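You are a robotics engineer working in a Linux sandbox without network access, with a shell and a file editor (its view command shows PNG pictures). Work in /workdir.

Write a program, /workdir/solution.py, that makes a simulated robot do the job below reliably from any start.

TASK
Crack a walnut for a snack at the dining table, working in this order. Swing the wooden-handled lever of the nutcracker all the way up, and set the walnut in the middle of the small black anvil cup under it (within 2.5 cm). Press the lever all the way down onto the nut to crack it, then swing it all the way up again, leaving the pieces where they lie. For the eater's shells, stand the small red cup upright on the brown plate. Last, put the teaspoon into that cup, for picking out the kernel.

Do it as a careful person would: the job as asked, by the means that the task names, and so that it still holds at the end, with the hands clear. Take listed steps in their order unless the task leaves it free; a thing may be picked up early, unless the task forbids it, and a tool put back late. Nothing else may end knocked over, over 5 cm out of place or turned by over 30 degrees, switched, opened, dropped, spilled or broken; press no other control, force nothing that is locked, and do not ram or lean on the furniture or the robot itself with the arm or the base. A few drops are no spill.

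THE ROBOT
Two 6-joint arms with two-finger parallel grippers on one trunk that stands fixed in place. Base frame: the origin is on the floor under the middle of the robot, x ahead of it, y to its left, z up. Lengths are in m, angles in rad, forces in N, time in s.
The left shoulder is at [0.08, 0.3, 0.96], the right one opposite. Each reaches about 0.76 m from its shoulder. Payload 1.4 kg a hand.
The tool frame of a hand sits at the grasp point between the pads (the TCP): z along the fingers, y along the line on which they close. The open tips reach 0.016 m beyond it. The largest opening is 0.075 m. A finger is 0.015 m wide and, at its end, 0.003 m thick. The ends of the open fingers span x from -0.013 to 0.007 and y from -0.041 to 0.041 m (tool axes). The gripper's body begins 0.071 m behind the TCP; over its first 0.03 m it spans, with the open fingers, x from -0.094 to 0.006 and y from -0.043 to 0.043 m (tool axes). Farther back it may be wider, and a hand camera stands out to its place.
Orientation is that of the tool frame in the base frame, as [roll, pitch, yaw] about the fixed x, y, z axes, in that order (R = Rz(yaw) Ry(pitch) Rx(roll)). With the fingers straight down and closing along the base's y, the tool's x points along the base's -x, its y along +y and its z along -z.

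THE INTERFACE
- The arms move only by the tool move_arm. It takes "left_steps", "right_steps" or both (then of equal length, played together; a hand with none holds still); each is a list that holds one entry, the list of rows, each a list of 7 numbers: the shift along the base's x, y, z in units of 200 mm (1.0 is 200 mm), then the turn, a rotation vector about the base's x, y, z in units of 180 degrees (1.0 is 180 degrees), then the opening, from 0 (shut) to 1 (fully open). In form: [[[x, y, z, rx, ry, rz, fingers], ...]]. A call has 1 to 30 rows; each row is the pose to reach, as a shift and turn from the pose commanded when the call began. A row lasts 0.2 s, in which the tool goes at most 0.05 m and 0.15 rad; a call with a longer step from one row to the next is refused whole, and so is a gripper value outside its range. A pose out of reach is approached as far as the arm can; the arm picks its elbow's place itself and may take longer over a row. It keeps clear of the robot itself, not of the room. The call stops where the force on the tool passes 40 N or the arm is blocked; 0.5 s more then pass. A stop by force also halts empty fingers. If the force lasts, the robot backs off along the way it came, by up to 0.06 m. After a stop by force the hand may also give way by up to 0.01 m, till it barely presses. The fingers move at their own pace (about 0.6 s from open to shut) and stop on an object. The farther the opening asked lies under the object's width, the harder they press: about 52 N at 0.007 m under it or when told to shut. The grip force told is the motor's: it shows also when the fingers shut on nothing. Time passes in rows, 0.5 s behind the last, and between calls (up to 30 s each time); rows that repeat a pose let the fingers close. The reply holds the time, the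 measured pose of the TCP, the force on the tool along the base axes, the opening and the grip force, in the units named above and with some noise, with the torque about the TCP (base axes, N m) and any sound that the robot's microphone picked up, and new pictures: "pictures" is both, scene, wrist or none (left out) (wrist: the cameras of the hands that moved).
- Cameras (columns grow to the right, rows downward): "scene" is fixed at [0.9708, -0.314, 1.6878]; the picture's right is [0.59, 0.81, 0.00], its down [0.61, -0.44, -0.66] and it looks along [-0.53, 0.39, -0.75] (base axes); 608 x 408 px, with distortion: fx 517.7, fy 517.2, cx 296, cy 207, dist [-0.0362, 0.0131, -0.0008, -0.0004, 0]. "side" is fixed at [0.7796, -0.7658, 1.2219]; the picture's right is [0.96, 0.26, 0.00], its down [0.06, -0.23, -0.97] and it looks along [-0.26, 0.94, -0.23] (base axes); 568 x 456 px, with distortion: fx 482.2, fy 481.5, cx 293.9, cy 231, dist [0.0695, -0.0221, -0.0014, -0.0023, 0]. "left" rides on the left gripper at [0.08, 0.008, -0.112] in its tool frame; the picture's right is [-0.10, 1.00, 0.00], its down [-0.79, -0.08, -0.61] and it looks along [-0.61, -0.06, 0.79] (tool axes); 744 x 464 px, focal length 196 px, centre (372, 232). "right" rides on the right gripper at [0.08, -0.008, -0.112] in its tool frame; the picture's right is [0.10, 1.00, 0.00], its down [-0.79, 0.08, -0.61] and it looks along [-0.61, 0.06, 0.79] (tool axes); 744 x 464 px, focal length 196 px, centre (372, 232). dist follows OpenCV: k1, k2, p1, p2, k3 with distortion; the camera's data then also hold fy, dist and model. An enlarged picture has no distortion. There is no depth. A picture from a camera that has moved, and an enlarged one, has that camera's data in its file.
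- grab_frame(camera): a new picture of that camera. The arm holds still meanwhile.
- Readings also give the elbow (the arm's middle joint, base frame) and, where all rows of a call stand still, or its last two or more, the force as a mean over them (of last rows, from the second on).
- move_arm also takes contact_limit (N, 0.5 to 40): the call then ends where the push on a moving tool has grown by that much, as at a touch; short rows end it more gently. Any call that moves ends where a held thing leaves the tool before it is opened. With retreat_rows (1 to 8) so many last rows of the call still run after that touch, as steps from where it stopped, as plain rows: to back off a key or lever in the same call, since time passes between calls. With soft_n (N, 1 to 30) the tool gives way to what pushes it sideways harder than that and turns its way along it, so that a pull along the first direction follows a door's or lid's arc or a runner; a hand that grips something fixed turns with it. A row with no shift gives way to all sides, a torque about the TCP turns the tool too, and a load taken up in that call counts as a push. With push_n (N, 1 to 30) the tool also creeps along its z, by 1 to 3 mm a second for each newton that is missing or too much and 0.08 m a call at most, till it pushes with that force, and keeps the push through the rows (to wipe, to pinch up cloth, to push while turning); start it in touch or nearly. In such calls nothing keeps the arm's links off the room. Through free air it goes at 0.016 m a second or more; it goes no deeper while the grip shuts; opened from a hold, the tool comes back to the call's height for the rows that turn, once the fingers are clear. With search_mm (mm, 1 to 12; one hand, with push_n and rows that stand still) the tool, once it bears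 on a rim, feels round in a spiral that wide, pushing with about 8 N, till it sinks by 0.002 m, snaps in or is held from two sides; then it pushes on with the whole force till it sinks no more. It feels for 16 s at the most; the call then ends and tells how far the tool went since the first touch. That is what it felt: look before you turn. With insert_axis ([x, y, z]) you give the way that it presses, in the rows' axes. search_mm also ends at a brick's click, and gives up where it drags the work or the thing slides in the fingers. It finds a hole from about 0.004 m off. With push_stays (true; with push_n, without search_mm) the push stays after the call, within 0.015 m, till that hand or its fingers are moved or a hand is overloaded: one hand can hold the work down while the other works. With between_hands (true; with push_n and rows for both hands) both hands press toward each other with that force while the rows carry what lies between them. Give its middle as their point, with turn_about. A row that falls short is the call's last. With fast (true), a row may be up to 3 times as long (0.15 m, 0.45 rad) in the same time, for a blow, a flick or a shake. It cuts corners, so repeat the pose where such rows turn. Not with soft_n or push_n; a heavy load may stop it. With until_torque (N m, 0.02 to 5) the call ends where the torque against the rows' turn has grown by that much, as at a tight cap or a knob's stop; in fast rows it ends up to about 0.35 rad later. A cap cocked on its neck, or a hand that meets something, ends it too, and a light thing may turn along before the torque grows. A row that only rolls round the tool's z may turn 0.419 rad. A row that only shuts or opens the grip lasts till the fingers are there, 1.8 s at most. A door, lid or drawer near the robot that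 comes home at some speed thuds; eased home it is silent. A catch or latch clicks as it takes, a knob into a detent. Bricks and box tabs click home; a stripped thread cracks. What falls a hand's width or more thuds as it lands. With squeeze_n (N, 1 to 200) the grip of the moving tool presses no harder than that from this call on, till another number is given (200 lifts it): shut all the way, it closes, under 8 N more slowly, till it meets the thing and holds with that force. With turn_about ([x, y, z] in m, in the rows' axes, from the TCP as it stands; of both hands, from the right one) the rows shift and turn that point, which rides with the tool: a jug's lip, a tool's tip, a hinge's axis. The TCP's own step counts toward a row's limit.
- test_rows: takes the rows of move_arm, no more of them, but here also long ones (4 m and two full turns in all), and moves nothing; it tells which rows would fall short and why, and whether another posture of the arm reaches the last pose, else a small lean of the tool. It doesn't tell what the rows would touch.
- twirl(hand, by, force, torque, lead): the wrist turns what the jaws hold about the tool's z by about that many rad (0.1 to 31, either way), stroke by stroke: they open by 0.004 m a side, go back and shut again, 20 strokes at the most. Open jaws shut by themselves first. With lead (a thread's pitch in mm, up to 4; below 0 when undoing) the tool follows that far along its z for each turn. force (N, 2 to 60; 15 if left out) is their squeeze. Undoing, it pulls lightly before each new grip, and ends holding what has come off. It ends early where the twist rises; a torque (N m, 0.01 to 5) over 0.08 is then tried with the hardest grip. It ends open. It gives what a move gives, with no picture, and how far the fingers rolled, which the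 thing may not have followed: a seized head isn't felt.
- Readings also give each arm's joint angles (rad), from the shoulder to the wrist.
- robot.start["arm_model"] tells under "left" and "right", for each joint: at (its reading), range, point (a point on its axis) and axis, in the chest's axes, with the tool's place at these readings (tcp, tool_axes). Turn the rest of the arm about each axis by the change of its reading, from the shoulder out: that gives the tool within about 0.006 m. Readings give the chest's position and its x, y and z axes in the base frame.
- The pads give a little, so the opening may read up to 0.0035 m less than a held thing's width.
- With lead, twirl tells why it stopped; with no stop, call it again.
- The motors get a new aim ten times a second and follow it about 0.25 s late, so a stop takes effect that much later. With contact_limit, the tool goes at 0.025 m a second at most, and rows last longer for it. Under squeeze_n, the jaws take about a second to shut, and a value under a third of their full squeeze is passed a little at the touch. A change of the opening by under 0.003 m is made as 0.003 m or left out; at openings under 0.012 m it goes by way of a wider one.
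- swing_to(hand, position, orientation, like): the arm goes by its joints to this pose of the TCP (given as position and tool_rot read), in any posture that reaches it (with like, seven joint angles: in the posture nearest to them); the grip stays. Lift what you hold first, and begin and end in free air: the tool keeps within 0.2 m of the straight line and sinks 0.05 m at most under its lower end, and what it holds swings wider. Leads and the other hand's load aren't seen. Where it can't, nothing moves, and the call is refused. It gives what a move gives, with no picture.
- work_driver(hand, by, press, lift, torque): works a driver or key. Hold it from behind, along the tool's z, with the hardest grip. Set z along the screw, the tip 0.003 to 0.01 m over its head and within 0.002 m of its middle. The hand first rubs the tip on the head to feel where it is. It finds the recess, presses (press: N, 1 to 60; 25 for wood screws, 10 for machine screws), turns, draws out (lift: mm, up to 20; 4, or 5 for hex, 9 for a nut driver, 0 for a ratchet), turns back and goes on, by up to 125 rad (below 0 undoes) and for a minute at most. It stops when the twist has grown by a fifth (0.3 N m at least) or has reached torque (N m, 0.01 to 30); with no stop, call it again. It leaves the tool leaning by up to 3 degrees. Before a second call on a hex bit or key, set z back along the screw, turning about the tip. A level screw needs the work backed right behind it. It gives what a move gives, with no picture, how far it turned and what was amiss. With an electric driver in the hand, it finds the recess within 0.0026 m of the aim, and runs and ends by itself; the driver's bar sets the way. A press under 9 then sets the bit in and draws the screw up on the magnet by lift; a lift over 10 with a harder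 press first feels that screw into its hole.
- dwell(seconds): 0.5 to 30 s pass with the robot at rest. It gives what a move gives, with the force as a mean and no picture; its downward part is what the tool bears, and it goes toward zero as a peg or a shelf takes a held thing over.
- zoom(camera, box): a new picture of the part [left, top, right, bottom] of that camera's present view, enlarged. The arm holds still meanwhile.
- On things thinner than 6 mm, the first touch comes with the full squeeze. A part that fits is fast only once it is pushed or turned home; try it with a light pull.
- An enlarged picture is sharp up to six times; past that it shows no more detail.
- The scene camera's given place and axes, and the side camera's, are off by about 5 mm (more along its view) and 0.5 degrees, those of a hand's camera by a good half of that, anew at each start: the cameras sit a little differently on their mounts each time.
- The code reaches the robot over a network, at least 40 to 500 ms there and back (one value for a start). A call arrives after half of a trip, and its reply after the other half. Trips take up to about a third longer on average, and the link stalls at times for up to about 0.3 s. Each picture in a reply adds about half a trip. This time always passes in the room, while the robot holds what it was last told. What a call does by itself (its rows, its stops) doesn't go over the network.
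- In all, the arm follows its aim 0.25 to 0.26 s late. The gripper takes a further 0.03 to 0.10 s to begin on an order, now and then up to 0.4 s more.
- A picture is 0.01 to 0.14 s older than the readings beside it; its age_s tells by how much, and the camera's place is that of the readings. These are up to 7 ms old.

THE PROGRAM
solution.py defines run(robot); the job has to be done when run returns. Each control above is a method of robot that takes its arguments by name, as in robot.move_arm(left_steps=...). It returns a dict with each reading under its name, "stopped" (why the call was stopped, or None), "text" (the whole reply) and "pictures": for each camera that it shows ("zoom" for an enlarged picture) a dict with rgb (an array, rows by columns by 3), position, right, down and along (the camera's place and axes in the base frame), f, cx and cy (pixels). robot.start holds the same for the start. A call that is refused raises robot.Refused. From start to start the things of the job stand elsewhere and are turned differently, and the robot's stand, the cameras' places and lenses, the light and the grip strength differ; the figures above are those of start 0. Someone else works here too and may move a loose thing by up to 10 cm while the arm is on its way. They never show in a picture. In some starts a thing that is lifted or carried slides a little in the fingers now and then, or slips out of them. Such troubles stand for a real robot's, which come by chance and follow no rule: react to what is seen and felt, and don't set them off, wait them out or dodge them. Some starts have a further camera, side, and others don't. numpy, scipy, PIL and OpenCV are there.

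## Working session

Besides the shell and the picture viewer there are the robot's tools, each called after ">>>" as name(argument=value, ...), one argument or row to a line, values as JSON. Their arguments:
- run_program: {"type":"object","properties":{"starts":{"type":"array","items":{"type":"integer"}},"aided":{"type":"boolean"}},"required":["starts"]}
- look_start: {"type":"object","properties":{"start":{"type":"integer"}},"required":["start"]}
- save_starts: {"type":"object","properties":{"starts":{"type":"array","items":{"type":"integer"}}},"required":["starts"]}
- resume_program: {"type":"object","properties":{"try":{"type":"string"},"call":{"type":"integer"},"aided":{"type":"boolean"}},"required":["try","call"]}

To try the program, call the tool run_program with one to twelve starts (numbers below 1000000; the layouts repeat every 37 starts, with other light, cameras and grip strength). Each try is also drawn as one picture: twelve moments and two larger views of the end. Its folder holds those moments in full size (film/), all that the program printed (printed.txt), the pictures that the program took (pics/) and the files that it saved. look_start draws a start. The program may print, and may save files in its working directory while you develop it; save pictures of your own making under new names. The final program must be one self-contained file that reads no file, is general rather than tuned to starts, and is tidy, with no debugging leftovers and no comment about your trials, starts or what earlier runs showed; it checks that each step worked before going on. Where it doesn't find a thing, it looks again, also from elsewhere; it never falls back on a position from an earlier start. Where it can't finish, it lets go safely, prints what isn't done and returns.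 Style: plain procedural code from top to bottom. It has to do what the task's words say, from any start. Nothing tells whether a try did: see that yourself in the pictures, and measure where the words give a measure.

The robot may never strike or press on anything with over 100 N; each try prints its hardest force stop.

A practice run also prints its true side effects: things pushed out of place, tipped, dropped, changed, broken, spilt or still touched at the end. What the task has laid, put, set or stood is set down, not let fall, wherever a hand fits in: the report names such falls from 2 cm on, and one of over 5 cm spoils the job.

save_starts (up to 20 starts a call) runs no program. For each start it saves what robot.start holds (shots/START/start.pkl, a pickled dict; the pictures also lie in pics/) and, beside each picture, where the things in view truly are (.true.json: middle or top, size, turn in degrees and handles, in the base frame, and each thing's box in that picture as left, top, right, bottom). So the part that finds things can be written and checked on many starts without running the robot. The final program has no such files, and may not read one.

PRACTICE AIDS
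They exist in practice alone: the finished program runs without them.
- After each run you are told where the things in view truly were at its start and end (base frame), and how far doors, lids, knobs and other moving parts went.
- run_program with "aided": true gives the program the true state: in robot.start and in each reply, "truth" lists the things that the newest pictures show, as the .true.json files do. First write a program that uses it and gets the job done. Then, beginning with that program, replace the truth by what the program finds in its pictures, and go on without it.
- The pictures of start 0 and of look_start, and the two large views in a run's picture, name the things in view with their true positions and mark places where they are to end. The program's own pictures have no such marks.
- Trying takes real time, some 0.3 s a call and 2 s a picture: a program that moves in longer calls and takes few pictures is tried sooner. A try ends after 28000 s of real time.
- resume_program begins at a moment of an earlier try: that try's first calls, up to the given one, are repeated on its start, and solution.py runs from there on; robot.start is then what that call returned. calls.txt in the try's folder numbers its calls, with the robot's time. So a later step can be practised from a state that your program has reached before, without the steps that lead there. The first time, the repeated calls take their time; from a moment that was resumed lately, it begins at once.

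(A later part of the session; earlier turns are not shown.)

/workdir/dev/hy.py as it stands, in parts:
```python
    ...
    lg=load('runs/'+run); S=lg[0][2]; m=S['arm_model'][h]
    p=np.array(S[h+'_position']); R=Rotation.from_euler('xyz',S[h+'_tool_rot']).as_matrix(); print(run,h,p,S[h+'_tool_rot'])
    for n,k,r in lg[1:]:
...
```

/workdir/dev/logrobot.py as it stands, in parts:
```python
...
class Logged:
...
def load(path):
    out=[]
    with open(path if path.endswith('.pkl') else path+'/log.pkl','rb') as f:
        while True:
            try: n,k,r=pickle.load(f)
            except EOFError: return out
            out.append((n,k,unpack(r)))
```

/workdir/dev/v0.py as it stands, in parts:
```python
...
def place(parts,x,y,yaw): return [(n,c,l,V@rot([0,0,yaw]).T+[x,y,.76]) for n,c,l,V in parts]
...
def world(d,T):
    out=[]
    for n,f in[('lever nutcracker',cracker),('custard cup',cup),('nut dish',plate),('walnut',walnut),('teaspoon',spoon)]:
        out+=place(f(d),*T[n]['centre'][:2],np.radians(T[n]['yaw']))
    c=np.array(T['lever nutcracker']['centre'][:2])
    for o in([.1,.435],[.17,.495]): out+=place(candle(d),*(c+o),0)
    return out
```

```bash
cd /workdir; cat > dev/p1.py <<'E'
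"""Crack a walnut, stand the red cup on the plate and put the teaspoon into it.

Every thing is modelled as a few convex solids. Their outlines, fitted to the
edges in a picture, tell where the things are and, in a hand's picture, how far
that hand truly is from its reading. The same solids serve to choose grips and
ways that touch nothing. Poses are 4 x 4 matrices in the base frame.
"""
import itertools
from collections import namedtuple
from types import SimpleNamespace

import cv2
import numpy as np
from numpy.linalg import inv, norm
from scipy.spatial import ConvexHull
from scipy.spatial.transform import Rotation

DEG = np.pi / 180
HANDS = ("left", "right")
TABLE_Z = 0.76
WORK_AREA = np.array([[0.25, -0.5], [0.85, 0.7]])
FULL_OPEN = 0.075

# The nutcracker, from the middle of its board's underside.
PIVOT = (0, 0.095, 0.074)
ANVIL = (0, 0.047, 0.030)
HANDLE = (0, -0.24, 0)
LEVER_DOWN, LEVER_UP = 10 * DEG, -75 * DEG

WALNUT_HEIGHT = 0.0145  # of its middle, when it lies
PLATE_FLOOR = 0.007
CUP_FLOOR, CUP_HEIGHT, CUP_WALL_RADIUS = 0.007, 0.045, 0.043
SPOON_TIP = (0.07, 0, 0.005)

Solid = namedtuple("Solid", "shade corners planes")


class Unfinished(Exception):
    """A step of the job cannot be done."""


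# ---------------------------------------------------------------- geometry

def shift(x=0.0, y=0.0, z=0.0):
    pose = np.eye(4)
    pose[:3, 3] = x, y, z
    return pose


def turn(x=0.0, y=0.0, z=0.0):
    """The turn by a rotation vector."""
    pose = np.eye(4)
    pose[:3, :3] = cv2.Rodrigues(np.array([x, y, z], float))[0]
    return pose


def carry(pose, points):
    """Points given in the frame of a pose, in the frame outside it."""
    return np.asarray(points) @ pose[:3, :3].T + pose[:3, 3]


def turn_between(start, end):
    return Rotation.from_matrix(end[:3, :3] @ start[:3, :3].T).as_rotvec()


def heading(pose):
    return np.arctan2(pose[1, 0], pose[0, 0])


def solid(shade, corners):
    planes = np.unique(ConvexHull(corners).equations.round(6), axis=0)
    return Solid(shade, np.asarray(corners), planes)


def lathe(profile, sides=28):
    """Corners of a body turned about z from (radius, height) pairs."""
    angles = np.arange(sides) * 2 * np.pi / sides
    return np.array([(r * np.cos(a), r * np.sin(a), z) for r, z in profile for a in angles])


def block(low, high, bevel=0.001):
    signs = np.array(list(itertools.product((-1, 1), repeat=3)))
    half = np.subtract(high, low) / 2
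    return np.vstack([signs * (half - bevel * (1 - axis)) for axis in np.eye(3)]) + low + half


def bar(radius, start, end):
    """Corners of a round bar along -y."""
    return carry(turn(x=90 * DEG), lathe([(radius, start), (radius, end)], 14))


def hand_shape(opening):
    """The fingers and the gripper's body as its own camera sees them."""
    finger = np.array([
        (0.0065, 0, 0.0145), (0.0065, 0.002, 0.0145), (-0.009, 0, 0.013),
        (0.0065, 0.006, -0.018), (-0.067, 0, -0.064), (0.0065, 0, -0.07),
        (0.0065, 0.022, -0.057), (0.0065, 0.022, -0.07)]) + (0, opening / 2, 0)
    solids = [solid("grey", piece * (1, side, 1))
              for side in (-1, 1) for piece in (finger[:6], finger[3:])]
    return solids + [solid(None, block((-0.094, -0.07, -0.11), (0.008, 0.07, -0.064))),
                     solid(None, block((-0.08, -0.04, -0.2), (-0.008, 0.04, -0.11)))]


BALL = lathe([(np.cos(a), np.sin(a)) for a in np.linspace(-1.35, 1.35, 9)], 16)
SHAPES = {
    "nutcracker": [
        solid("brown", block((-0.06, -0.125, 0), (0.06, 0.125, 0.02), 0.0025)),
        solid("black", block((-0.015, 0.08, 0.02), (0.015, 0.11, 0.078))),
        solid("black", lathe([(0.022, -0.0098), (0.022, 0.003), (0.02, 0.005)]) + ANVIL)],
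    "lever": [
        solid("black", bar(0.006, 0, 0.2)),
        solid("black", lathe([(0.014, -0.011), (0.014, -0.005)], 14) + (0, -0.048, 0)),
        solid("wood", bar(0.0113, 0.2, 0.279))],
    "plate": [solid("glaze", lathe([(0.056, 0), (0.0995, 0.021), (0.0995, 0.023)], 48))],
    "cup": [solid("red", lathe([(0.039, 0), (0.044, 0.022), (0.045, CUP_HEIGHT)]))],
    "walnut": [solid("shell", BALL * (0.019, 0.0158, 0.0155))],
    "spoon": [
        solid("steel", lathe([(0.6, 0.001), (1, 0.0062)], 20) * (0.0212, 0.014, 1) + (0.0485, 0, 0)),
        solid("steel", [(x, side * y, z - depth) for side in (-1, 1) for depth in (0, 0.002)
                        for x, y, z in ((0.028, 0.002, 0.006), (-0.07, 0.0043, 0.003))])],
}


def lever_pose(nutcracker, angle):
    return nutcracker @ shift(*PIVOT) @ turn(x=angle)


# ------------------------------------------------------ outlines in pictures

def make_view(picture):
    """A picture's camera, its Lab colours and their slopes."""
    lab = cv2.cvtColor(picture["rgb"].astype(np.float32) / 255, cv2.COLOR_RGB2Lab)
    pose = shift(*picture["position"])
    axes = np.column_stack([picture[axis] for axis in ("right", "down", "along")])
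    pose[:3, :3] = Rotation.from_matrix(axes).as_matrix()
    return SimpleNamespace(pose=pose, f=picture["f"], size=np.array(lab.shape[1::-1]),
                           centre=np.array([picture["cx"], picture["cy"]]) - 0.5,
                           lab=lab, slopes=colour_slopes(lab, 0.8))


def colour_slopes(lab, blur):
    smooth = cv2.GaussianBlur(lab, (0, 0), blur)
    return cv2.Sobel(smooth, -1, 1, 0) * blur / 8, cv2.Sobel(smooth, -1, 0, 1) * blur / 8


def project(view, points):
    local = carry(inv(view.pose), points)
    return local[..., :2] / np.maximum(local[..., 2:], 1e-3) * view.f + view.centre


def pixels_per_metre(view, points):
    return view.f / np.maximum(carry(inv(view.pose), points)[..., 2], 0.02)


def read_pixels(image, pixels):
    """The image at a table (rows by columns by 2) of places; zero outside it."""
    return cv2.remap(image, pixels.astype(np.float32), None, cv2.INTER_LINEAR)


def edge_strength(slope_x, slope_y, normals):
    """How much faster the colour changes along the normals than across them."""
    nx, ny = normals[..., :1], normals[..., 1:]
    along = norm(slope_x * nx + slope_y * ny, axis=-1)
    across = norm(slope_x * ny - slope_y * nx, axis=-1)
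    return along, np.maximum(along - 1.5 * across, 0) / (along + 1.5)


def ray_entry(part, eye, points):
    """Where rays enter a solid, as shares of the way to the points; inf if they miss."""
    rate = (points - eye) @ part.planes[:, :3].T + 1e-12
    share = -(part.planes[:, :3] @ eye + part.planes[:, 3]) / rate
    enter = np.where(rate < 0, share, 0).max(axis=1)
    leave = np.where(rate > 0, share, np.inf).min(axis=1)
    return np.where(enter < leave, enter, np.inf)


def silhouette(view, corners):
    """Points along a convex solid's outline, and its outward normals in the picture."""
    corners = corners[carry(inv(view.pose), corners)[:, 2] > 0.005]
    if len(corners) < 4:
        return np.zeros((0, 3)), np.zeros((0, 2))
    pixels = project(view, corners)
    ring = cv2.convexHull(pixels.astype(np.float32), returnPoints=False)[:, 0]
    ring = np.append(ring, ring[0])
    run = np.append(0, np.cumsum(norm(np.diff(corners[ring], axis=0), axis=1)))
    step = max(0.002, 2 / pixels_per_metre(view, corners.mean(axis=0)))
    at = np.arange(step / 2, run[-1], step)
    points = np.column_stack([np.interp(at, run, axis) for axis in corners[ring].T])
    normals = np.diff(pixels[ring], axis=0)[np.searchsorted(run, at) - 1, ::-1] * (1, -1)
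    return points, normals / norm(normals, axis=1, keepdims=True)


def outline(view, name, poses, shapes):
    """The points and normals of a thing's outline that show among the other things."""
    all_points, all_normals = [], []
    for part in shapes[name]:
        if part.shade is None:
            continue
        points, normals = silhouette(view, carry(poses[name], part.corners))
        pixels = project(view, points)
        shown = np.all((pixels > 4) & (pixels < view.size - 5), axis=1)
        points, normals = points[shown], normals[shown]
        beside = points + normals @ view.pose[:3, :2].T * 2 / pixels_per_metre(view, points)[:, None]
        shown = np.ones(len(points), bool)
        for owner, pose in poses.items():
            eye, ends = carry(inv(pose), view.pose[:3, 3]), carry(inv(pose), beside)
            for other in shapes[owner]:
                if other is not part:
                    entry = ray_entry(other, eye, ends)
                    shown &= np.isinf(entry) if other.shade == part.shade else entry > 1 - 5 / view.f
        all_points.append(points[shown])
        all_normals.append(normals[shown])
    return np.vstack(all_points), np.vstack(all_normals)


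def nearest_edges(view, points, normals, window):
    """For each outline point: pixels to the likeliest edge along its normal, and a weight."""
    steps = np.linspace(-1, 1, 33) * (window[:, None] + 1)
    pixels = project(view, points)[:, None] + steps[..., None] * normals[:, None]
    slopes = [read_pixels(slope, pixels) for slope in view.slopes]
    along, clarity = edge_strength(*slopes, normals[:, None])
    peak = (along >= np.roll(along, 1, axis=1)) & (along > np.roll(along, -1, axis=1))
    peak[:, [0, -1]] = False
    merit = peak * clarity * along ** 0.3 * np.exp(-0.6 * (steps / window[:, None]) ** 2)
    best = np.arange(len(points)), merit.argmax(axis=1)
    return steps[best], np.clip(4 * clarity[best] - 0.6, 0, 1) * peak[best]


def fit(view, poses, spreads, windows=(5, 3, 2), shapes=SHAPES, riders=()):
    """Moves things, each within its spread along and about its own axes, onto their edges.

    With riders, the first of them carries the camera and the others with it.
    Changes poses and view in place. Gives, for each thing, the share of its
    shown outline that lies on an edge, and the number of points shown.
    """
    names = list(spreads)
    spread = np.concatenate([spreads[name] for name in names]) + 1e-7
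    moved = np.zeros(len(spread))
    for window in windows:
        rows, support = [], {}
        for name in poses:
            points, normals = outline(view, name, poses, shapes)
            support[name] = 0.0, 0
            if name in riders[:1] or not len(points):
                continue
            scale = pixels_per_metre(view, points)
            unit = np.maximum(1, 0.0008 * scale)
            gap, weight = nearest_edges(view, points, normals, window * unit)
            support[name] = np.mean(weight * (abs(gap) < 1.3 * unit)), len(points)
            off_axis = np.sum(normals * (project(view, points) - view.centre), axis=1) / view.f
            push = np.column_stack([normals, -off_axis]) @ view.pose[:3, :3].T * (scale / unit)[:, None]
            slope = np.zeros((len(points), len(names), 6))
            for index, mover in enumerate(names):
                sign = (mover == name) - (mover in riders[:1] and name not in riders)
                local = sign * push @ poses[mover][:3, :3]
                slope[:, index] = np.hstack([local, np.cross(carry(inv(poses[mover]), points), local)])
            rows.append((slope.reshape(len(points), -1), gap / unit, weight))
        if not rows:
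            break
        slope, gap, weight = (np.concatenate(column) for column in zip(*rows))
        step = np.zeros(len(spread))
        for tolerance in np.geomspace(window, 1, 6):
            trusted = slope.T * weight / (1 + ((slope @ step - gap) / tolerance) ** 2) ** 2 / 4
            step = np.linalg.solve(trusted @ slope + np.diag(spread ** -2),
                                   trusted @ gap - moved / spread ** 2)
        moved += step
        for name, change in zip(names, step.reshape(-1, 6)):
            motion = poses[name] @ shift(*change[:3]) @ turn(*change[3:]) @ inv(poses[name])
            move_along(view, poses, motion, riders if name in riders[:1] else [name], name in riders[:1])
    return support


def move_along(view, poses, motion, names, with_camera):
    for name in names:
        poses[name] = motion @ poses[name]
    if with_camera:
        view.pose = motion @ view.pose


def likely_poses(view, name, others, area, height, count):
    """The best places and headings in an area for a thing lying at a height, by its edges."""
    middle = np.append(area.mean(axis=0), height)
    pitch = 0.008 if name in ("nutcracker", "plate") else 0.004
    reach = pitch * pixels_per_metre(view, middle)
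    slopes = colour_slopes(view.lab, max(0.8, reach / 4))
    spot = cv2.getStructuringElement(cv2.MORPH_ELLIPSE, (2 * int(0.6 * reach + 0.6) + 1,) * 2)
    edges = np.array([cv2.dilate(edge_strength(*slopes, np.float32([np.cos(a), np.sin(a)]))[1], spot)
                      for a in np.arange(12) * 15 * DEG])
    edges[:, [0, -1]] = edges[:, :, [0, -1]] = 0
    grid = np.mgrid[area[0, 0]:area[1, 0]:pitch, area[0, 1]:area[1, 1]:pitch].reshape(2, -1).T
    grid = np.column_stack([grid, np.full(len(grid), height)])
    pixels = project(view, grid)
    free = np.all((pixels > 0) & (pixels < view.size), axis=1)
    for owner, pose in others.items():
        for part in SHAPES[owner]:
            free &= ray_entry(part, carry(inv(pose), view.pose[:3, 3]), carry(inv(pose), grid)) > 1
    grid, found = grid[free], []
    yaw_step = {"nutcracker": 5, "spoon": 5, "walnut": 45}.get(name, 360)
    for yaw in np.arange(0, 360, yaw_step) * DEG:
        pose = shift(*middle) @ turn(z=yaw)
        points, normals = outline(view, name, {name: pose}, SHAPES)
        if not len(points):
            continue
        few = np.linspace(0, len(points) - 1, 48).astype(int)
        lanes = np.round(np.arctan2(normals[few, 1], normals[few, 0]) / (15 * DEG)).astype(int) % 12
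        pixels = project(view, grid[:, None] + points[few] - middle)
        pixels = np.clip(pixels + 0.5, 0, view.size - 1).astype(int)
        score = edges[lanes, pixels[..., 1], pixels[..., 0]].mean(axis=1)
        found += [(score[i], shift(*grid[i]) @ turn(z=yaw)) for i in np.argsort(-score)[:60]]
    kept = []
    for _, pose in sorted(found, key=lambda entry: -entry[0]):
        if len(kept) < count and not any(
                norm(pose[:3, 3] - other[:3, 3]) < 0.02
                and (yaw_step > 5 or pose[:3, 0] @ other[:3, 0] > 0) for other in kept):
            kept.append(pose)
    return kept


def colours(view, name, pose):
    """Lab colours inside and around the outline of a thing's main solid."""
    corners = carry(pose, SHAPES[name][0].corners)
    points, middle = silhouette(view, corners)[0], corners.mean(axis=0)
    rings = np.array([middle + (points - middle) * size for size in (0.3, 0.55, 0.8, 1.5)])
    lab = read_pixels(view.lab, project(view, rings))
    return lab[:3].reshape(-1, 3), lab[3]
E
cat > dev/det.py <<'E'
import sys,pickle,json,glob,time; sys.path.insert(0,'dev')
from p1 import *
np.set_printoptions(suppress=True,linewidth=200)
N={'nutcracker':'lever nutcracker','plate':'nut dish','cup':'custard cup','walnut':'walnut','spoon':'teaspoon'}
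def truth(s):
    T={}
    for f in glob.glob(f'shots/{s}/pics/*.true.json'):
        for t in json.load(open(f))['things']: T.setdefault(t['name'],t)
    return T
def und(p):
    K=np.array([[p['f'],0,p['cx']-.5],[0,p['fy'],p['cy']-.5],[0,0,1]]);K2=K.copy();K2[1,1]=p['f']
    return {**p,'rgb':cv2.undistort(p['rgb'],K,p['dist'],None,K2)}
if __name__=='__main__':
  out=[]
  for s in range(int(sys.argv[2]),int(sys.argv[3])):
    d=pickle.load(open(f'shots/{s}/start.pkl','rb')); T=truth(s); v=make_view(und(d['pictures'][sys.argv[1]])); known={}; line=f'{s}'
    for n in ['nutcracker','plate','cup','spoon','walnut']:
        t0=time.time()
        c=likely_poses(v,n,known,WORK_AREA,TABLE_Z+(WALNUT_HEIGHT if n=='walnut' else 0),6); R=[]
        for p in c:
            P={**known,n:p}; sup=fit(v,P,{n:[.01,.01,0,0,0,.2]},(3,2,2))[n]
            e=norm(P[n][:2,3]-T[N[n]]['centre'][:2]); ye=(heading(P[n])/DEG-T[N[n]]['yaw']+180)%360-180
            ok=e<.035 and (n not in('spoon','nutcracker') or abs(ye)<10)
            i,o=colours(v,n,P[n]); R.append((ok,sup,P[n],e,np.median(i,0),np.median(o,0))); out.append((s,n)+R[-1])
        g=[i for i,r in enumerate(R) if r[0]]; b=[r[1][0] for r in R if not r[0]]
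        line+=f' | {n[:3]} '+(f'#{g[0]} {R[g[0]][1][0]:.2f} e{R[g[0]][3]*1e3:.0f}' if g else 'MISS')+f' ({max(b+[0]):.2f})'
        if g:
            known[n]=R[g[0]][2]
            if n=='nutcracker': known['lever']=lever_pose(known[n],LEVER_DOWN)
    print(line,flush=True)
  pickle.dump(out,open(f'dev/det_{sys.argv[1]}{sys.argv[2]}.pkl','wb'))
E
export OMP_NUM_THREADS=1 OPENBLAS_NUM_THREADS=1; time (python3 dev/det.py scene 0 20 > dev/o1.txt & python3 dev/det.py scene 20 40 > dev/o2.txt; wait); cat dev/o1.txt dev/o2.txt
```

```text
0 | nut #0 0.71 e7 (0.51) | pla #0 0.96 e8 (0.27) | cup #0 0.70 e12 (0.00) | spo #0 0.82 e10 (0.59) | wal #1 0.77 e11 (0.53)
1 | nut #0 0.87 e8 (0.65) | pla #0 0.94 e10 (0.36) | cup #0 0.85 e8 (0.40) | spo #0 0.88 e7 (0.55) | wal #1 0.75 e10 (0.55)
2 | nut #0 0.72 e6 (0.52) | pla #0 0.97 e9 (0.25) | cup #0 0.67 e11 (0.40) | spo #0 0.90 e7 (0.49) | wal #0 0.90 e5 (0.65)
3 | nut #0 0.75 e13 (0.57) | pla #0 1.00 e14 (0.31) | cup #0 0.67 e16 (0.41) | spo #0 0.83 e15 (0.48) | wal #1 0.57 e13 (0.53)
4 | nut #0 0.79 e12 (0.60) | pla #0 0.97 e14 (0.29) | cup #0 0.72 e17 (0.46) | spo #0 0.78 e14 (0.56) | wal MISS (0.58)
5 | nut #0 0.83 e12 (0.62) | pla #0 0.99 e10 (0.28) | cup #0 0.72 e9 (0.39) | spo #0 0.78 e12 (0.52) | wal #1 0.74 e13 (0.54)
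6 | nut #0 0.76 e5 (0.61) | pla #0 1.00 e4 (0.00) | cup #0 0.78 e6 (0.50) | spo MISS (0.75) | wal #1 0.74 e4 (0.61)
7 | nut #0 0.76 e19 (0.56) | pla #0 0.98 e19 (0.26) | cup #0 0.87 e21 (0.44) | spo #1 0.84 e22 (0.48) | wal MISS (0.47)
8 | nut #0 0.89 e5 (0.63) | pla #0 0.96 e7 (0.34) | cup #0 0.91 e4 (0.26) | spo #2 0.88 e6 (0.66) | wal #1 0.74 e1 (0.57)
9 | nut #0 0.81 e12 (0.62) | pla #0 0.99 e12 (0.31) | cup #0 0.80 e14 (0.53) | spo #0 0.77 e12 (0.62) | wal #2 0.68 e14 (0.60)
10 | nut #0 0.83 e7 (0.65) | pla #0 0.98 e9 (0.31) | cup #0 0.81 e11 (0.34) | spo #0 0.85 e9 (0.73) | wal #2 0.69 e10 (0.59)
11 | nut #0 0.79 e16 (0.56) | pla #0 0.95 e14 (0.22) | cup #0 0.89 e16 (0.46) | spo #0 0.85 e20 (0.46) | wal #0 0.80 e18 (0.50)
12 | nut #0 0.80 e5 (0.60) | pla #0 1.00 e6 (0.38) | cup #0 0.77 e5 (0.42) | spo #0 0.79 e8 (0.44) | wal #0 0.73 e5 (0.59)
13 | nut #0 0.84 e12 (0.53) | pla #0 1.00 e13 (0.30) | cup #0 0.38 e14 (0.38) | spo #0 0.85 e12 (0.38) | wal #1 0.57 e13 (0.58)
14 | nut #0 0.78 e3 (0.58) | pla #0 0.98 e3 (0.27) | cup #0 0.74 e3 (0.45) | spo #1 0.85 e2 (0.47) | wal #1 0.67 e4 (0.56)
15 | nut #0 0.83 e6 (0.64) | pla #0 0.97 e6 (0.38) | cup #0 0.69 e6 (0.42) | spo #0 0.80 e8 (0.46) | wal #1 0.91 e4 (0.66)
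16 | nut #0 0.82 e6 (0.62) | pla #0 0.99 e8 (0.35) | cup #0 0.86 e8 (0.38) | spo MISS (0.55) | wal #0 0.59 e7 (0.57)
17 | nut #0 0.87 e18 (0.67) | pla #0 0.98 e11 (0.26) | cup #0 0.83 e12 (0.42) | spo #0 0.84 e17 (0.59) | wal #1 0.47 e14 (0.44)
18 | nut #0 0.77 e7 (0.61) | pla #0 0.98 e5 (0.30) | cup #0 0.67 e6 (0.42) | spo MISS (0.50) | wal #0 0.68 e14 (0.57)
19 | nut #0 0.74 e11 (0.56) | pla #0 0.97 e9 (0.24) | cup #0 0.75 e10 (0.42) | spo #0 0.79 e13 (0.46) | wal #0 0.67 e11 (0.55)
20 | nut #0 0.76 e5 (0.66) | pla #0 0.95 e3 (0.38) | cup #0 0.77 e6 (0.39) | spo #0 0.89 e7 (0.48) | wal #4 0.65 e12 (0.41)
21 | nut #0 0.73 e2 (0.50) | pla #0 0.93 e7 (0.28) | cup #0 0.76 e6 (0.45) | spo #0 0.76 e3 (0.43) | wal #3 0.53 e5 (0.57)
22 | nut #0 0.76 e11 (0.53) | pla #0 0.98 e8 (0.37) | cup #0 0.88 e9 (0.26) | spo #0 0.79 e11 (0.84) | wal #1 0.50 e11 (0.57)
23 | nut #0 0.78 e4 (0.62) | pla #0 0.96 e4 (0.30) | cup #0 0.82 e6 (0.37) | spo MISS (0.56) | wal #1 0.70 e5 (0.61)
24 | nut #0 0.77 e6 (0.56) | pla #0 0.98 e5 (0.17) | cup #0 0.90 e6 (0.44) | spo #0 0.83 e7 (0.41) | wal #0 0.74 e5 (0.58)
25 | nut #0 0.83 e7 (0.66) | pla #0 0.96 e2 (0.32) | cup #0 0.82 e6 (0.70) | spo #0 0.79 e8 (0.66) | wal #0 0.58 e5 (0.54)
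26 | nut #0 0.83 e4 (0.62) | pla #0 0.98 e6 (0.34) | cup #0 0.80 e7 (0.50) | spo #0 0.85 e4 (0.50) | wal #0 0.73 e4 (0.63)
27 | nut #0 0.75 e9 (0.56) | pla #0 0.91 e8 (0.39) | cup #0 0.84 e15 (0.38) | spo #4 0.79 e14 (0.49) | wal MISS (0.55)
28 | nut #0 0.74 e16 (0.59) | pla #0 0.97 e17 (0.25) | cup #0 0.65 e17 (0.38) | spo #0 0.81 e17 (0.42) | wal #0 0.74 e16 (0.48)
29 | nut #0 0.83 e4 (0.64) | pla #0 0.97 e2 (0.24) | cup #0 0.82 e4 (0.33) | spo MISS (0.45) | wal #1 0.72 e10 (0.48)
30 | nut #0 0.76 e13 (0.58) | pla #0 1.00 e16 (0.36) | cup #0 0.73 e18 (0.00) | spo #0 0.86 e14 (0.49) | wal MISS (0.61)
31 | nut #0 0.75 e11 (0.54) | pla #0 0.99 e14 (0.18) | cup #0 0.85 e16 (0.47) | spo #0 0.80 e12 (0.51) | wal #0 0.80 e14 (0.60)
32 | nut #0 0.82 e2 (0.65) | pla #0 0.97 e4 (0.36) | cup #0 0.84 e4 (0.30) | spo #0 0.78 e1 (0.50) | wal #0 0.80 e1 (0.48)
33 | nut #0 0.76 e20 (0.62) | pla #0 0.45 e10 (0.25) | cup #0 0.87 e13 (0.43) | spo MISS (0.54) | wal #1 0.52 e24 (0.50)
34 | nut #0 0.77 e3 (0.48) | pla #0 1.00 e5 (0.38) | cup #0 0.83 e5 (0.27) | spo #0 0.78 e4 (0.77) | wal #4 0.65 e2 (0.57)
35 | nut #0 0.88 e7 (0.62) | pla #0 1.00 e10 (0.25) | cup #0 0.85 e8 (0.41) | spo #0 0.90 e6 (0.48) | wal #2 0.88 e5 (0.78)
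36 | nut #0 0.85 e10 (0.63) | pla #0 0.96 e13 (0.28) | cup #0 0.83 e11 (0.33) | spo MISS (0.67) | wal #0 0.80 e7 (0.56)
37 | nut #0 0.82 e5 (0.62) | pla #0 0.95 e6 (0.59) | cup #0 0.86 e4 (0.50) | spo MISS (0.68) | wal #0 0.75 e7 (0.46)
38 | nut #0 0.72 e4 (0.44) | pla #0 0.91 e7 (0.49) | cup #0 0.76 e6 (0.43) | spo MISS (0.50) | wal MISS (0.53)
39 | nut #0 0.78 e15 (0.58) | pla #0 0.97 e17 (0.26) | cup #0 0.80 e20 (0.46) | spo #0 0.81 e20 (0.55) | wal #1 0.84 e15 (0.60)
real	4m4.569s
user	7m13.232s
sys	0m43.412s
```

```bash
cd /workdir; cat > dev/p3.py <<'E'


# ------------------------------------------------------------------ the arms

def tool_turn(yaw, tilt, lean=0.0):
    """Fingers down and headed at yaw, tilted ahead about the closing line, leaning left."""
    return turn(z=yaw) @ turn(x=lean) @ turn(y=np.pi - tilt)


def read_pose(job, hand):
    pose = shift(*job.reading[hand.name + "_position"])
    pose[:3, :3] = Rotation.from_euler("xyz", job.reading[hand.name + "_tool_rot"]).as_matrix()
    return pose


def nudged(pose, change):
    """A pose shifted along, and turned on the spot about, the base's axes."""
    return shift(*pose[:3, 3] + change[:3]) @ turn(*change[3:]) @ shift(*-pose[:3, 3]) @ pose


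def difference(start, end):
    return np.append(end[:3, 3] - start[:3, 3], turn_between(start, end))


def true_pose(job, hand):
    return nudged(read_pose(job, hand), hand.error)


def width(job, hand):
    return job.reading[hand.name + "_gripper_width"]


def posture(hand, pose):
    """Azimuth, pitch, swivel and roll for a tool pose, and the angle to spare in the joints."""
    wrist = carry(pose, (-0.044, 0, -0.166)) - (0.06, 0.3 * hand.side, 0.96)
    azimuth = np.arctan2(wrist[1], wrist[0])
    local = turn(z=-azimuth) @ pose
    pitch, swivel = np.arctan2(local[0, 2], -local[2, 2]), np.arcsin(local[1, 2])
    roll = np.arctan2(-local[1, 0], local[1, 1])
    out = norm(wrist[:2]) - 0.02 - 0.074 * np.sin(pitch)
    up = wrist[2] + 0.074 * np.cos(pitch)
    stretch = np.hypot(out, up) / 0.516
    forearm = np.arctan2(out, up) + np.arccos(min(stretch, 1))
    spare = min(6 * (0.985 - stretch), stretch - 0.25, 1.5 - abs(2.9 - pitch - forearm),
                1.3 - abs(swivel), 2.0 - abs(roll))
    return np.array([azimuth, pitch, swivel, roll]), spare


def joints_spare(hand, poses):
    return min(posture(hand, nudged(pose, -hand.error))[1] for pose in poses)


def line(hand, start, end, step):
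    """Poses along a straight line, turning the way that the wrist's joints can."""
    first, last = posture(hand, start)[0], posture(hand, end)[0]
    way = end[:3, 3] - start[:3, 3]
    count = 1 + int(max(norm(way) / step, abs(last - first).sum() / 0.14))
    poses = []
    for share in np.linspace(0, 1, count + 1)[1:]:
        azimuth, pitch, swivel, roll = first + share * (last - first)
        poses.append(shift(*start[:3, 3] + share * way) @ turn(z=azimuth) @ turn(y=-pitch)
                     @ turn(x=swivel) @ turn(z=roll) @ turn(y=np.pi))
    return poses


def send(job, hand, aims, **options):
    """Commands poses, as the arm reads them, one a row. False if the arm stopped early."""
    for first in range(0, len(aims), 30):
        part = aims[first:first + 30]
        rows = [[*(difference(hand.aim, aim) / np.repeat([0.2, np.pi], 3)).tolist(),
                 float(min(hand.opening / FULL_OPEN, 1))] for aim in part]
        job.reading = job.robot.move_arm(**{hand.name + "_steps": [rows]}, **options)
        hand.aim = part[-1]
        if job.reading["stopped"]:
            dbg('STOP', job.reading["stopped"])  #D
            hand.aim = read_pose(job, hand)
            return False
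    return True


def move(job, hand, stations, step=0.02):
    """Takes the hand through true poses on straight lines."""
    aims = [hand.aim]
    for station in stations:
        aims += line(hand, aims[-1], nudged(station, -hand.error), step)
    return send(job, hand, aims[1:])


def settle(job, hand, goal, tolerance=0.0015):
    """Moves to a pose close by and makes up for the friction that halts the arm short of it."""
    if not move(job, hand, [goal], 0.01):
        return False
    for gain in (0.9, 1, 1.3, 1.5, 1.5):
        missing = difference(true_pose(job, hand), goal)
        dbg('  settle', missing[:3] * 1e3, missing[3:] / DEG, level=2)  #D
        if norm(missing[:3]) < tolerance:
            break
        if norm(missing[:3]) > 0.025 or norm(missing[3:]) > 0.09:
            return False
        if not send(job, hand, [nudged(hand.aim, gain * missing)] * 2):
            return False
    return norm(difference(true_pose(job, hand), goal)[:3]) < 0.008


def set_fingers(job, hand, opening, **options):
    hand.opening = opening
    send(job, hand, [hand.aim] * 3, **options)


# ------------------------------------------------------------ free ways

def hand_balls(opening):
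    """Balls (x, y, z, radius) in the tool's frame that cover the hand, its camera and wrist."""
    finger = np.array([
        (0.005, 0.0015, 0.014, 0.002), (-0.009, 0.0015, 0.014, 0.002), (-0.002, 0.002, 0.004, 0.002),
        (0.003, 0.003, -0.006, 0.003), (-0.02, 0.003, -0.006, 0.003), (0, 0.005, -0.024, 0.005),
        (-0.033, 0.006, -0.027, 0.006), (-0.003, 0.009, -0.042, 0.009),
        (-0.005, 0.012, -0.062, 0.012), (-0.055, 0.012, -0.062, 0.012)]) + (0, opening / 2, 0, 0)
    body = [(x, y, -0.087, 0.017) for x in (-0.078, -0.044, -0.01) for y in (-0.032, 0, 0.032)]
    behind = [(-0.044, 0, -0.125, 0.04), (-0.044, 0, -0.175, 0.065), (-0.044, 0, -0.24, 0.055),
              (0.086, 0, -0.12, 0.018), (0.045, 0, -0.125, 0.012)]
    return np.vstack([finger, finger * (1, -1, 1, 1), body, behind])


def held_balls(name, grip):
    corners = np.vstack([part.corners for part in SHAPES[name]])[::3]
    return np.column_stack([carry(grip, corners), np.zeros(len(corners))])


def clearance(things, poses, balls, skip=()):
    """The least gap between balls riding on any of these poses and the table or a thing."""
    centres = np.vstack([carry(pose, balls[:, :3]) for pose in poses])
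    radii = np.tile(balls[:, 3], len(poses))
    least = 0.05 if "table" in skip else min(0.05, np.min(centres[:, 2] - radii) - TABLE_Z)
    for name, pose in things.items():
        if name in skip:
            continue
        local = carry(inv(pose), centres)
        for part in SHAPES[name]:
            to_box = norm(local - local.clip(part.corners.min(axis=0), part.corners.max(axis=0)), axis=1)
            near = to_box - radii < least
            if near.any():
                to_planes = (local[near] @ part.planes[:, :3].T + part.planes[:, 3]).max(axis=1)
                least = min(least, np.min(np.maximum(to_planes, to_box[near]) - radii[near]))
    return least


def travel(job, hand, goal, skip=()):
    """Goes to a pose by the lowest and shortest way that keeps clear of everything."""
    start = true_pose(job, hand)
    things = {name: pose for name, pose in job.things.items() if name != hand.held}
    bodies = [(hand_balls(max(hand.opening, width(job, hand))), 0.025)]
    if hand.held:
        bodies.append((held_balls(hand.held, hand.grip), 0.012))
    wanted = [min(gap, clearance(things, [start, goal], balls, skip) - 0.002) for balls, gap in bodies]
    top = max(start[2, 3], goal[2, 3])
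    ways = [[goal]]
    for back, rise in itertools.product((0, 0.06, 0.12, 0.2), (0, 0.02, 0.05, 0.1)):
        above = [shift(z=top + rise - pose[2, 3]) @ pose for pose in (start, goal)]
        limit = max(start[0, 3], goal[0, 3]) - back
        drawn = [shift(x=min(0, limit - pose[0, 3])) @ pose for pose in above]
        ways += [[above[0], *drawn, above[1], goal], [*drawn, goal]]
    best, best_way = -np.inf, None
    for way in ways:
        poses = sum((line(hand, a, b, 0.012) for a, b in zip([start] + way, way)), [])
        if joints_spare(hand, poses) < min(0, joints_spare(hand, [start, goal])) - 0.05:
            continue
        spare = min(clearance(things, poses, balls, skip) - gap for (balls, _), gap in zip(bodies, wanted))
        if spare > best:
            best, best_way = spare, way
        if best >= 0:
            break
    dbg('travel', hand.name, goal[:3, 3] * 1e3, 'way', [w is best_way for w in ways].index(True) if best_way else None, best * 1e3)  #D
    if best < -0.012:
        raise Unfinished("the %s hand has no free way" % hand.name)
    return move(job, hand, best_way, 0.012 if hand.held else 0.028)


def park(job, hand):
    """Takes a hand off the table and out of the cameras' way."""
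    goal = shift(0.2, 0.4 * hand.side, 0.97) @ tool_turn(35 * DEG * hand.side, 0)
    if norm(difference(true_pose(job, hand), goal)) > 0.1:
        travel(job, hand, goal)


# ------------------------------------------------------- looking from a hand

def hand_view(job, hand, picture):
    """The view of a hand's camera, placed where that camera is believed to be."""
    view = make_view(picture)
    view.pose = true_pose(job, hand) @ hand.mount_error @ inv(read_pose(job, hand)) @ view.pose
    return view


def measure_mount(job, hand):
    """Finds how the camera sits on the hand from the outline of the open fingers."""
    picture = job.robot.zoom(camera=hand.name, box=[222, 170, 522, 357])["pictures"]["zoom"]
    pose = true_pose(job, hand)
    poses = {"hand": pose}
    support = fit(hand_view(job, hand, picture), poses, {"hand": [0.004] * 3 + [0] * 3},
                  (8, 6, 4, 2, 2), {"hand": hand_shape(width(job, hand))})
    dbg('mount', hand.name, (inv(poses["hand"]) @ pose)[:3, 3] * 1e3, support)  #D
    if support["hand"][0] > 0.5:
        hand.mount_error = inv(poses["hand"]) @ pose @ hand.mount_error
        hand.mount_known = True


def best_turn(view, poses, shapes, riders, span):
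    """The turn of the hand, up to a span about each axis, that best lays outlines on edges."""
    outlines = [outline(view, name, poses, shapes) for name in poses if name not in riders]
    points, normals = (np.vstack(column)[::3] for column in zip(*outlines))
    if not len(points):
        return np.eye(4)
    angles = np.arange(-span, span + 0.001, 1.5 * DEG)
    motions = [nudged(poses["hand"], np.array([0, 0, rise, *axes])) @ inv(poses["hand"])
               for axes in itertools.product(angles, repeat=3) for rise in (-span / 10, 0, span / 10)]
    pixels = project(view, np.array([carry(inv(motion), points) for motion in motions]))
    slopes = [read_pixels(slope, pixels) for slope in colour_slopes(view.lab, 2)]
    return motions[edge_strength(*slopes, normals)[1].mean(axis=1).argmax()]


def look(job, hand, target=None):
    """Measures the hand's true pose, and the things round it, in a picture from that hand.

    Gives each thing's share of outline on edges and its number of points shown.
    """
    if not hand.mount_known and width(job, hand) > 0.07:
        measure_mount(job, hand)
    view = hand_view(job, hand, job.robot.grab_frame(camera=hand.name)["pictures"][hand.name])
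    poses = {**job.things, "hand": true_pose(job, hand)}
    shapes = {**SHAPES, "hand": hand_shape(width(job, hand))}
    riders = ["hand"]
    if hand.held:
        riders.append(hand.held)
        poses[hand.held] = poses["hand"] @ hand.grip
    span = 3 * DEG if hand.error.any() else 9 * DEG
    move_along(view, poses, best_turn(view, poses, shapes, riders, span), riders, True)
    spreads = {"hand": [span / 10] * 3 + [span / 3] * 3}
    support = fit(view, poses, spreads, (10, 7, 4), shapes, riders)
    for name in poses.keys() - {"hand", "nutcracker"}:
        if name == "lever":
            spreads[name] = [0, 0, 0, 2 * DEG, 0, 0]
        elif name == hand.held:
            spreads[name] = [0.003] * 3 + [5 * DEG] * 3
        else:
            spreads[name] = [0.004, 0.004, 0, 0, 0, 20 * DEG]
    support = fit(view, poses, spreads, (7, 4, 2, 2), shapes, riders)
    error = difference(read_pose(job, hand), poses["hand"])
    dbg('look', hand.name, error[:3] * 1e3, error[3:] / DEG, support)  #D
    dbg_view(job, view, poses, shapes)  #D
    if sum(share * count for name, (share, count) in support.items() if name not in riders) > 60:
        hand.error = error
        for name in job.things:
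            if support[name][0] > 0.45 and support[name][1] > 15:
                job.things[name] = poses[name]
    return support


# ------------------------------------------------------------------ the lever

def lever_angle(job, point):
    """The angle at which the lever points at a place."""
    _, y, z = carry(inv(lever_pose(job.things["nutcracker"], 0)), point)
    return np.arctan2(-z, -y)


def backed_off(pose, distance):
    return pose @ shift(z=-distance)


def choose_lever_grip(job):
    """The hand, and its pose on the lever, that swings it best from stop to stop."""
    arc = [lever_pose(job.things["nutcracker"], angle)
           for angle in np.linspace(LEVER_DOWN, LEVER_UP - 4 * DEG, 7)]
    balls = hand_balls(LEVER_OPENING)
    options = []
    for hand, yaw, tilt, lean in itertools.product(
            job.hands, (-90, 90), range(-40, 50, 10), range(-70, 80, 10)):
        grip = shift(*HANDLE) @ tool_turn(yaw * DEG, tilt * DEG, lean * DEG) @ shift(*-LEVER_BITE)
        poses = [lever @ grip for lever in arc]
        poses += [backed_off(poses[0], 0.07), backed_off(poses[-1], 0.07)]
        spare = joints_spare(hand, poses + [shift(z=-0.05) @ poses[0]])
        if spare > 0:
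            gap = clearance(job.things, poses, balls, skip=["lever"])
            merit = min(spare, 0.4) + 40 * min(gap, 0.008) - abs(lean) / 200 - abs(tilt - 10) / 200
            options.append((merit, hand, grip))
            options[-1] += ((yaw, tilt, lean, spare, gap),)  #D
    if not options:
        raise Unfinished("the lever is out of reach")
    dbg('lever grip', max(options, key=lambda option: option[0])[1].name, max(options, key=lambda option: option[0])[3])  #D
    return max(options, key=lambda option: option[0])[1:3]

LEVER_OPENING=0.04
LEVER_BITE=np.array([-0.005,0,0.0])

def new_job(robot):
    job = SimpleNamespace(robot=robot, reading=robot.start, things={}, hands=[])
    for name, side in zip(HANDS, (1, -1)):
        hand = SimpleNamespace(name=name, side=side, error=np.zeros(6), mount_error=np.eye(4),
                               mount_known=False, opening=FULL_OPEN, held=None, grip=None)
        hand.aim = read_pose(job, hand)
        job.hands.append(hand)
    return job
E
cat > dev/dbg.py <<'E'
import os as _os, sys as _sys, time as _time
_sys.path.insert(0,'/workdir/dev')
from logrobot import Logged
_J=[None]; _F=[None]; _T0=_time.time()
NAMES={'nutcracker':'lever nutcracker','plate':'nut dish','cup':'custard cup','walnut':'walnut','spoon':'teaspoon'}
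def _fmt(a):
    if isinstance(a,np.ndarray): return '['+' '.join('%.1f'%x for x in a.ravel())+']'
    if isinstance(a,dict): return ' '.join('%s:%s'%(k[:3],_fmt(v)) for k,v in a.items() if not(isinstance(v,tuple) and v[1]==0))
    if isinstance(a,(tuple,list)): return '('+','.join(_fmt(x) for x in a)+')'
    if isinstance(a,(float,np.floating)): return '%.3g'%a
    return str(a)
def dbg(*a,level=1):
    s=' '.join(_fmt(x) for x in a)
    if _J[0] is None:
        if level<2: print(s)
        return
    if _F[0] is None: _F[0]=open('dbg.txt','w')
    _F[0].write('%s%d %s\n'%('~' if level>1 else '',_J[0].n,s)); _F[0].flush()
def draw(view,poses,shapes=None):
    im=(cv2.cvtColor(view.lab,cv2.COLOR_Lab2BGR)*255).clip(0,255).astype(np.uint8)
    for n in poses:
        for u in project(view,outline(view,n,poses,shapes or SHAPES)[0]): cv2.circle(im,tuple(np.round(u*8).astype(int).tolist()),6,(0,255,0),-1,shift=3)
    return im
def dbg_view(job,view,poses,shapes=None):
    if _J[0] is None: return
    _os.makedirs('fit',exist_ok=True); cv2.imwrite('fit/%03d.jpg'%_J[0].n,draw(view,poses,shapes))
def truth_things(T):
    out={}
    for n,k in NAMES.items():
        if k in T: out[n]=shift(*T[k]['centre'][:2],TABLE_Z+(WALNUT_HEIGHT if n=='walnut' else 0))@turn(z=T[k]['yaw']*DEG)
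    out['lever']=lever_pose(out['nutcracker'],T['nutcracker lever']['now']*DEG)
    return out
def dbg_truth(*names):
    if _J[0] is None: return
    T=_J[0].truth
    for n in names:
        if n=='lever' and T: dbg('   TRUE lever',T['nutcracker lever']['now'])
        elif NAMES.get(n) in T: t=T[NAMES[n]]; dbg('   TRUE',n,np.array(t['centre'])*1e3,t['yaw'],t['tilt'])
E
cat > dev/plan0.py <<'E'
import sys,pickle,time; sys.path.insert(0,'dev')
exec(open('dev/p1.py').read()+open('dev/p3.py').read()+open('dev/dbg.py').read())
from det import truth
for s in [0,1,4,6,7,14,18,23]:
    job=new_job(SimpleNamespace(start=pickle.load(open(f'shots/{s}/start.pkl','rb')))); job.things=truth_things(truth(s)); t=time.time()
    choose_lever_grip(job)
print(time.time()-t, posture(job.hands[0],read_pose(job,job.hands[0])))
E
python3 dev/plan0.py
```

```text
lever grip right (-90,0,70,0.0572,0.000166)
lever grip right (-90,0,70,0.121,0.000166)
lever grip right (-90,0,70,0.0385,0.000166)
lever grip left (-90,10,40,0.258,0.00258)
lever grip left (-90,10,50,0.103,0.00201)
lever grip left (-90,20,60,0.149,0.000444)
lever grip left (-90,20,60,0.222,0.000444)
lever grip right (-90,-10,70,0.177,-0.00481)
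0.20079255104064941 (array([ 0.00312945,  0.00296411, -0.00760674, -0.00472222]), np.float64(0.4320546260586773))
```

```bash
cd /workdir; python3 - <<'E'
s=open('dev/p3.py').read()
i=s.index('def choose_lever_grip'); j=s.index('def new_job')
s=s[:i]+'''def on_handle(job, hold, angle):
    """The hand's pose round the handle; it rolls about the handle as the lever rises."""
    share = np.clip((angle - LEVER_LEVEL) / (LEVER_UP - LEVER_LEVEL), 0, 1)
    tilt, lean = hold[0] + (hold[1] - hold[0]) * share * (2 - share)
    return (lever_pose(job.things["nutcracker"], angle) @ shift(*HANDLE)
            @ tool_turn(-90 * DEG, tilt, lean) @ shift(z=0.012 * share))


def choose_lever_hold(job):
    """The hand, with its tilt and lean at either stop, that swings the lever best."""
    balls = hand_balls(LEVER_OPENING)
    options = []
    for hand, *angles in itertools.product(
            job.hands, (-15, 0, 15), (35, 45, 55), (-15, 0, 15, 30), (90, 105, 120)):
        hold = np.reshape(angles, (2, 2)) * DEG
        poses = [on_handle(job, hold, angle) for angle in np.linspace(LEVER_DOWN, LEVER_UP - 6 * DEG, 7)]
        poses += [backed_off(poses[0], 0.07), backed_off(poses[-1], 0.07)]
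        spare = joints_spare(hand, poses + [shift(z=-0.08) @ poses[0]])
        if spare > 0:
            gap = clearance(job.things, poses, balls, skip=["lever", "table"])
            unusual = abs(np.subtract(angles, (0, 45, 0, 90))).sum()
            options.append((min(spare, 0.4) + 40 * min(gap, 0.012) - unusual / 300, hand, hold))
            options[-1] += ((angles, spare, gap),)  #D
    if not options:
        raise Unfinished("the lever is out of reach")
    dbg('lever hold', max(options, key=lambda option: option[0])[1].name, max(options, key=lambda option: option[0])[3])  #D
    return max(options, key=lambda option: option[0])[1:3]


'''+s[j:]
open('dev/p3.py','w').write(s)
s=open('dev/p1.py').read()
s=s.replace("HANDLE = (0, -0.24, 0)\nLEVER_DOWN, LEVER_UP = 10 * DEG, -75 * DEG","HANDLE = (0, -0.245, 0)\nLEVER_DOWN, LEVER_LEVEL, LEVER_UP = 10 * DEG, -4 * DEG, -75 * DEG\nLEVER_OPENING = 0.044")
open('dev/p1.py','w').write(s)
E
sed -i 's/choose_lever_grip/choose_lever_hold/' dev/plan0.py; python3 dev/plan0.py
cat > dev/x1.py <<'E'

def zoom_on(job, camera, area):
    c=job.robot.start['pictures'][camera]; v=make_view(c)
    u=project(v,np.array([(x,y,z) for x in area[:,0] for y in area[:,1] for z in (TABLE_Z,TABLE_Z+.05)]))
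    lo,hi=np.clip(u.min(0)-6,0,v.size),np.clip(u.max(0)+6,0,v.size)
    if min(hi-lo)>20: return make_view(job.robot.zoom(camera=camera,box=[int(a) for a in (*lo,*hi)])['pictures']['zoom'])
def run(robot):
    robot=Logged(robot); _J[0]=robot
    job=new_job(robot); job.things=truth_things(robot.truth)
    for h in job.hands: park(job,h)
    hand,hold=choose_lever_hold(job)
    g=on_handle(job,hold,LEVER_DOWN)
    travel(job,hand,backed_off(g,.09)); look(job,hand)
    hand.opening=LEVER_OPENING
    settle(job,hand,backed_off(g,.04),.003); look(job,hand)
    settle(job,hand,g,.002); look(job,hand)
    set_fingers(job,hand,.027)
    def rep(a):
        p=true_pose(job,hand); loc=carry(inv(lever_pose(job.things['nutcracker'],0)),p[:3,3])
        dbg('aim',a,'hand',lever_angle(job,p[:3,3])/DEG,'x,r',loc[0]*1e3,norm(loc[1:])*1e3,'true',robot.truth['nutcracker lever']['now'],job.reading[hand.name+'_wrist_force'],width(job,hand),difference(read_pose(job,hand),hand.aim)*np.repeat([1e3,1/DEG],3))
    a0=10
    for a in [0,-10,-25,-40,-55,-70,-76,-80,-84,-75]:
        send(job,hand,[nudged(on_handle(job,hold,x*DEG),-hand.error) for x in np.linspace(a0,a,6)[1:]],pictures='scene'); a0=a; rep(a)
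    job.things['lever']=lever_pose(job.things['nutcracker'],LEVER_UP)
    set_fingers(job,hand,.05); look(job,hand)
    move(job,hand,[backed_off(on_handle(job,hold,LEVER_UP),.07)],.01); look(job,hand)
    robot.dwell(seconds=10); robot.grab_frame(camera='scene'); dbg_truth('lever')
E
cat dev/p1.py dev/p3.py dev/dbg.py dev/x1.py > solution.py
```

```text
lever hold right ((0,45,0,90),0.182,0.00975)
lever hold right ((0,35,0,90),0.288,0.01)
lever hold right ((0,35,0,90),0.283,0.01)
lever hold left ((15,45,-15,90),0.409,0.0114)
lever hold left ((15,45,-15,90),0.284,0.0114)
lever hold right ((0,45,0,90),0.163,0.00975)
lever hold right ((0,45,0,90),0.0937,0.00975)
lever hold right ((0,35,0,90),0.288,0.01)
0.15600872039794922 (array([ 0.00312945,  0.00296411, -0.00760674, -0.00472222]), np.float64(0.4320546260586773))
```

>>> run_program(
  starts=[1],
  aided=true,
)

```text
start 1: the program ran to its end; ended at 54 s after 28 calls; force stops 0; side effects: none; picture: runs/005_start1/film.png
truly, at the start (base frame, m): nutcracker lever middle [0.6, -0.14, 0.803], turned to 10.0 degrees (shut -75.0, open 10.0); walnut middle [0.504, -0.076, 0.775], turned 144.0 degrees; nutcracker anvil top [0.6, -0.018, 0.79], turned 90.0 degrees; custard cup middle [0.496, 0.214, 0.783], turned 119.0 degrees; nut dish middle [0.707, 0.219, 0.772], turned -83.0 degrees; teaspoon middle [0.454, 0.028, 0.762], turned -127.0 degrees; beeswax candle middle [0.7, 0.37, 0.797], turned 90.0 degrees; lever nutcracker middle [0.6, -0.065, 0.799], turned 0.0 degrees; beeswax candle middle [0.77, 0.43, 0.797], turned 90.0 degrees
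truly, at the end (base frame, m): nutcracker lever middle [0.6, -0.14, 0.803], turned to 10.0 degrees (shut -75.0, open 10.0); walnut middle [0.504, -0.076, 0.775], turned 144.0 degrees; nutcracker anvil top [0.6, -0.018, 0.79], turned 90.0 degrees; custard cup middle [0.496, 0.214, 0.783], turned 119.0 degrees; nut dish middle [0.707, 0.219, 0.772], turned -83.0 degrees; teaspoon middle [0.454, 0.028, 0.762], turned -127.0 degrees; lever nutcracker middle [0.6, -0.065, 0.799], turned 0.0 degrees; wooden spoon middle [-0.135, 0.7, 0.918], turned 90.0 degrees
truly, parts that move: nutcracker lever turns from -75 (shut) to 10 (open) degrees: 10 at the start, 10 to 10 on the way, 10 at the end
```

```bash
cd /workdir; cat $(ls -d runs/* | tail -1)/dbg.txt
```

```text
0 travel left [200.0 400.0 970.0] way 0 25
1 travel right [200.0 -400.0 970.0] way 0 25
2 lever hold right ((0,35,0,90),0.288,0.01)
2 travel right [548.4 -224.1 864.1] way 0 25
4 mount right [-3.7 2.2 1.9] han:(0.811,153)
5 look right [-0.9 1.7 -4.5] [-1.2 2.1 3.4] nut:(0.918,159) lev:(0.885,183)
~6   settle [3.3 1.5 -1.7] [-0.2 -0.4 -0.1]
~7   settle [-0.2 0.2 0.7] [-0.2 -0.0 -0.2]
8 look right [-3.7 1.5 -2.7] [-0.6 3.1 3.8] nut:(0.904,148) lev:(0.763,171)
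~9   settle [2.5 1.6 -2.0] [-0.0 -0.4 0.0]
~10   settle [-0.5 -0.4 -1.7] [0.0 0.1 -0.1]
11 look right [-1.5 0.5 -5.9] [-1.6 3.4 3.6] nut:(0.619,140) lev:(0.786,127)
13 aim 0 hand 2.8 x,r -4.78 247 true 10 (-0.5,-1.3,-2.1) 0.0269 [4.8 1.7 12.1 -0.4 -1.5 0.2]
14 aim -10 hand -8.48 x,r 0.523 245 true 10 (6,-0.1,-2.7) 0.0269 [0.2 0.9 5.7 -0.4 -1.0 0.4]
15 aim -25 hand -23.2 x,r 4.62 244 true 10 (5.4,0.8,-0.7) 0.0269 [-1.5 1.2 6.0 -0.4 -0.8 0.2]
16 aim -40 hand -37.4 x,r 4.82 239 true 10 (-0.4,0.3,-1.4) 0.0269 [1.1 1.3 11.4 0.2 -1.6 0.1]
17 aim -55 hand -53.6 x,r 7.52 242 true 10 (-3,-1.2,-0.8) 0.0269 [1.1 2.3 5.7 0.3 -0.8 -0.1]
18 aim -70 hand -69.9 x,r 9.32 250 true 10 (-4.8,-3.7,-1.1) 0.0269 [1.8 1.9 -4.1 -0.6 0.4 -0.1]
19 aim -76 hand -75.7 x,r 10.9 250 true 10 (-6.5,-5.3,-1) 0.0269 [1.1 2.6 -4.3 -0.5 0.3 -0.1]
20 aim -80 hand -79.6 x,r 11 250 true 10 (-4.4,-3.5,-0.3) 0.0269 [1.0 2.7 -4.6 -0.6 0.6 -0.3]
21 aim -84 hand -83.4 x,r 11.3 250 true 10 (-5.1,-4.9,-1.1) 0.0269 [0.7 3.0 -4.8 -0.7 0.4 -0.3]
22 aim -75 hand -75.6 x,r 12.3 238 true 10 (0.2,-1.1,1.1) 0.0269 [-0.3 -4.2 6.4 0.8 -0.8 -0.1]
24 look right [0.6 7.7 -5.7] [-1.9 2.0 2.0] lev:(0.15,126)
26 look right [-3.1 4.5 -3.4] [-2.7 2.0 0.7] lev:(0.291,174)
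28    TRUE lever 10
```

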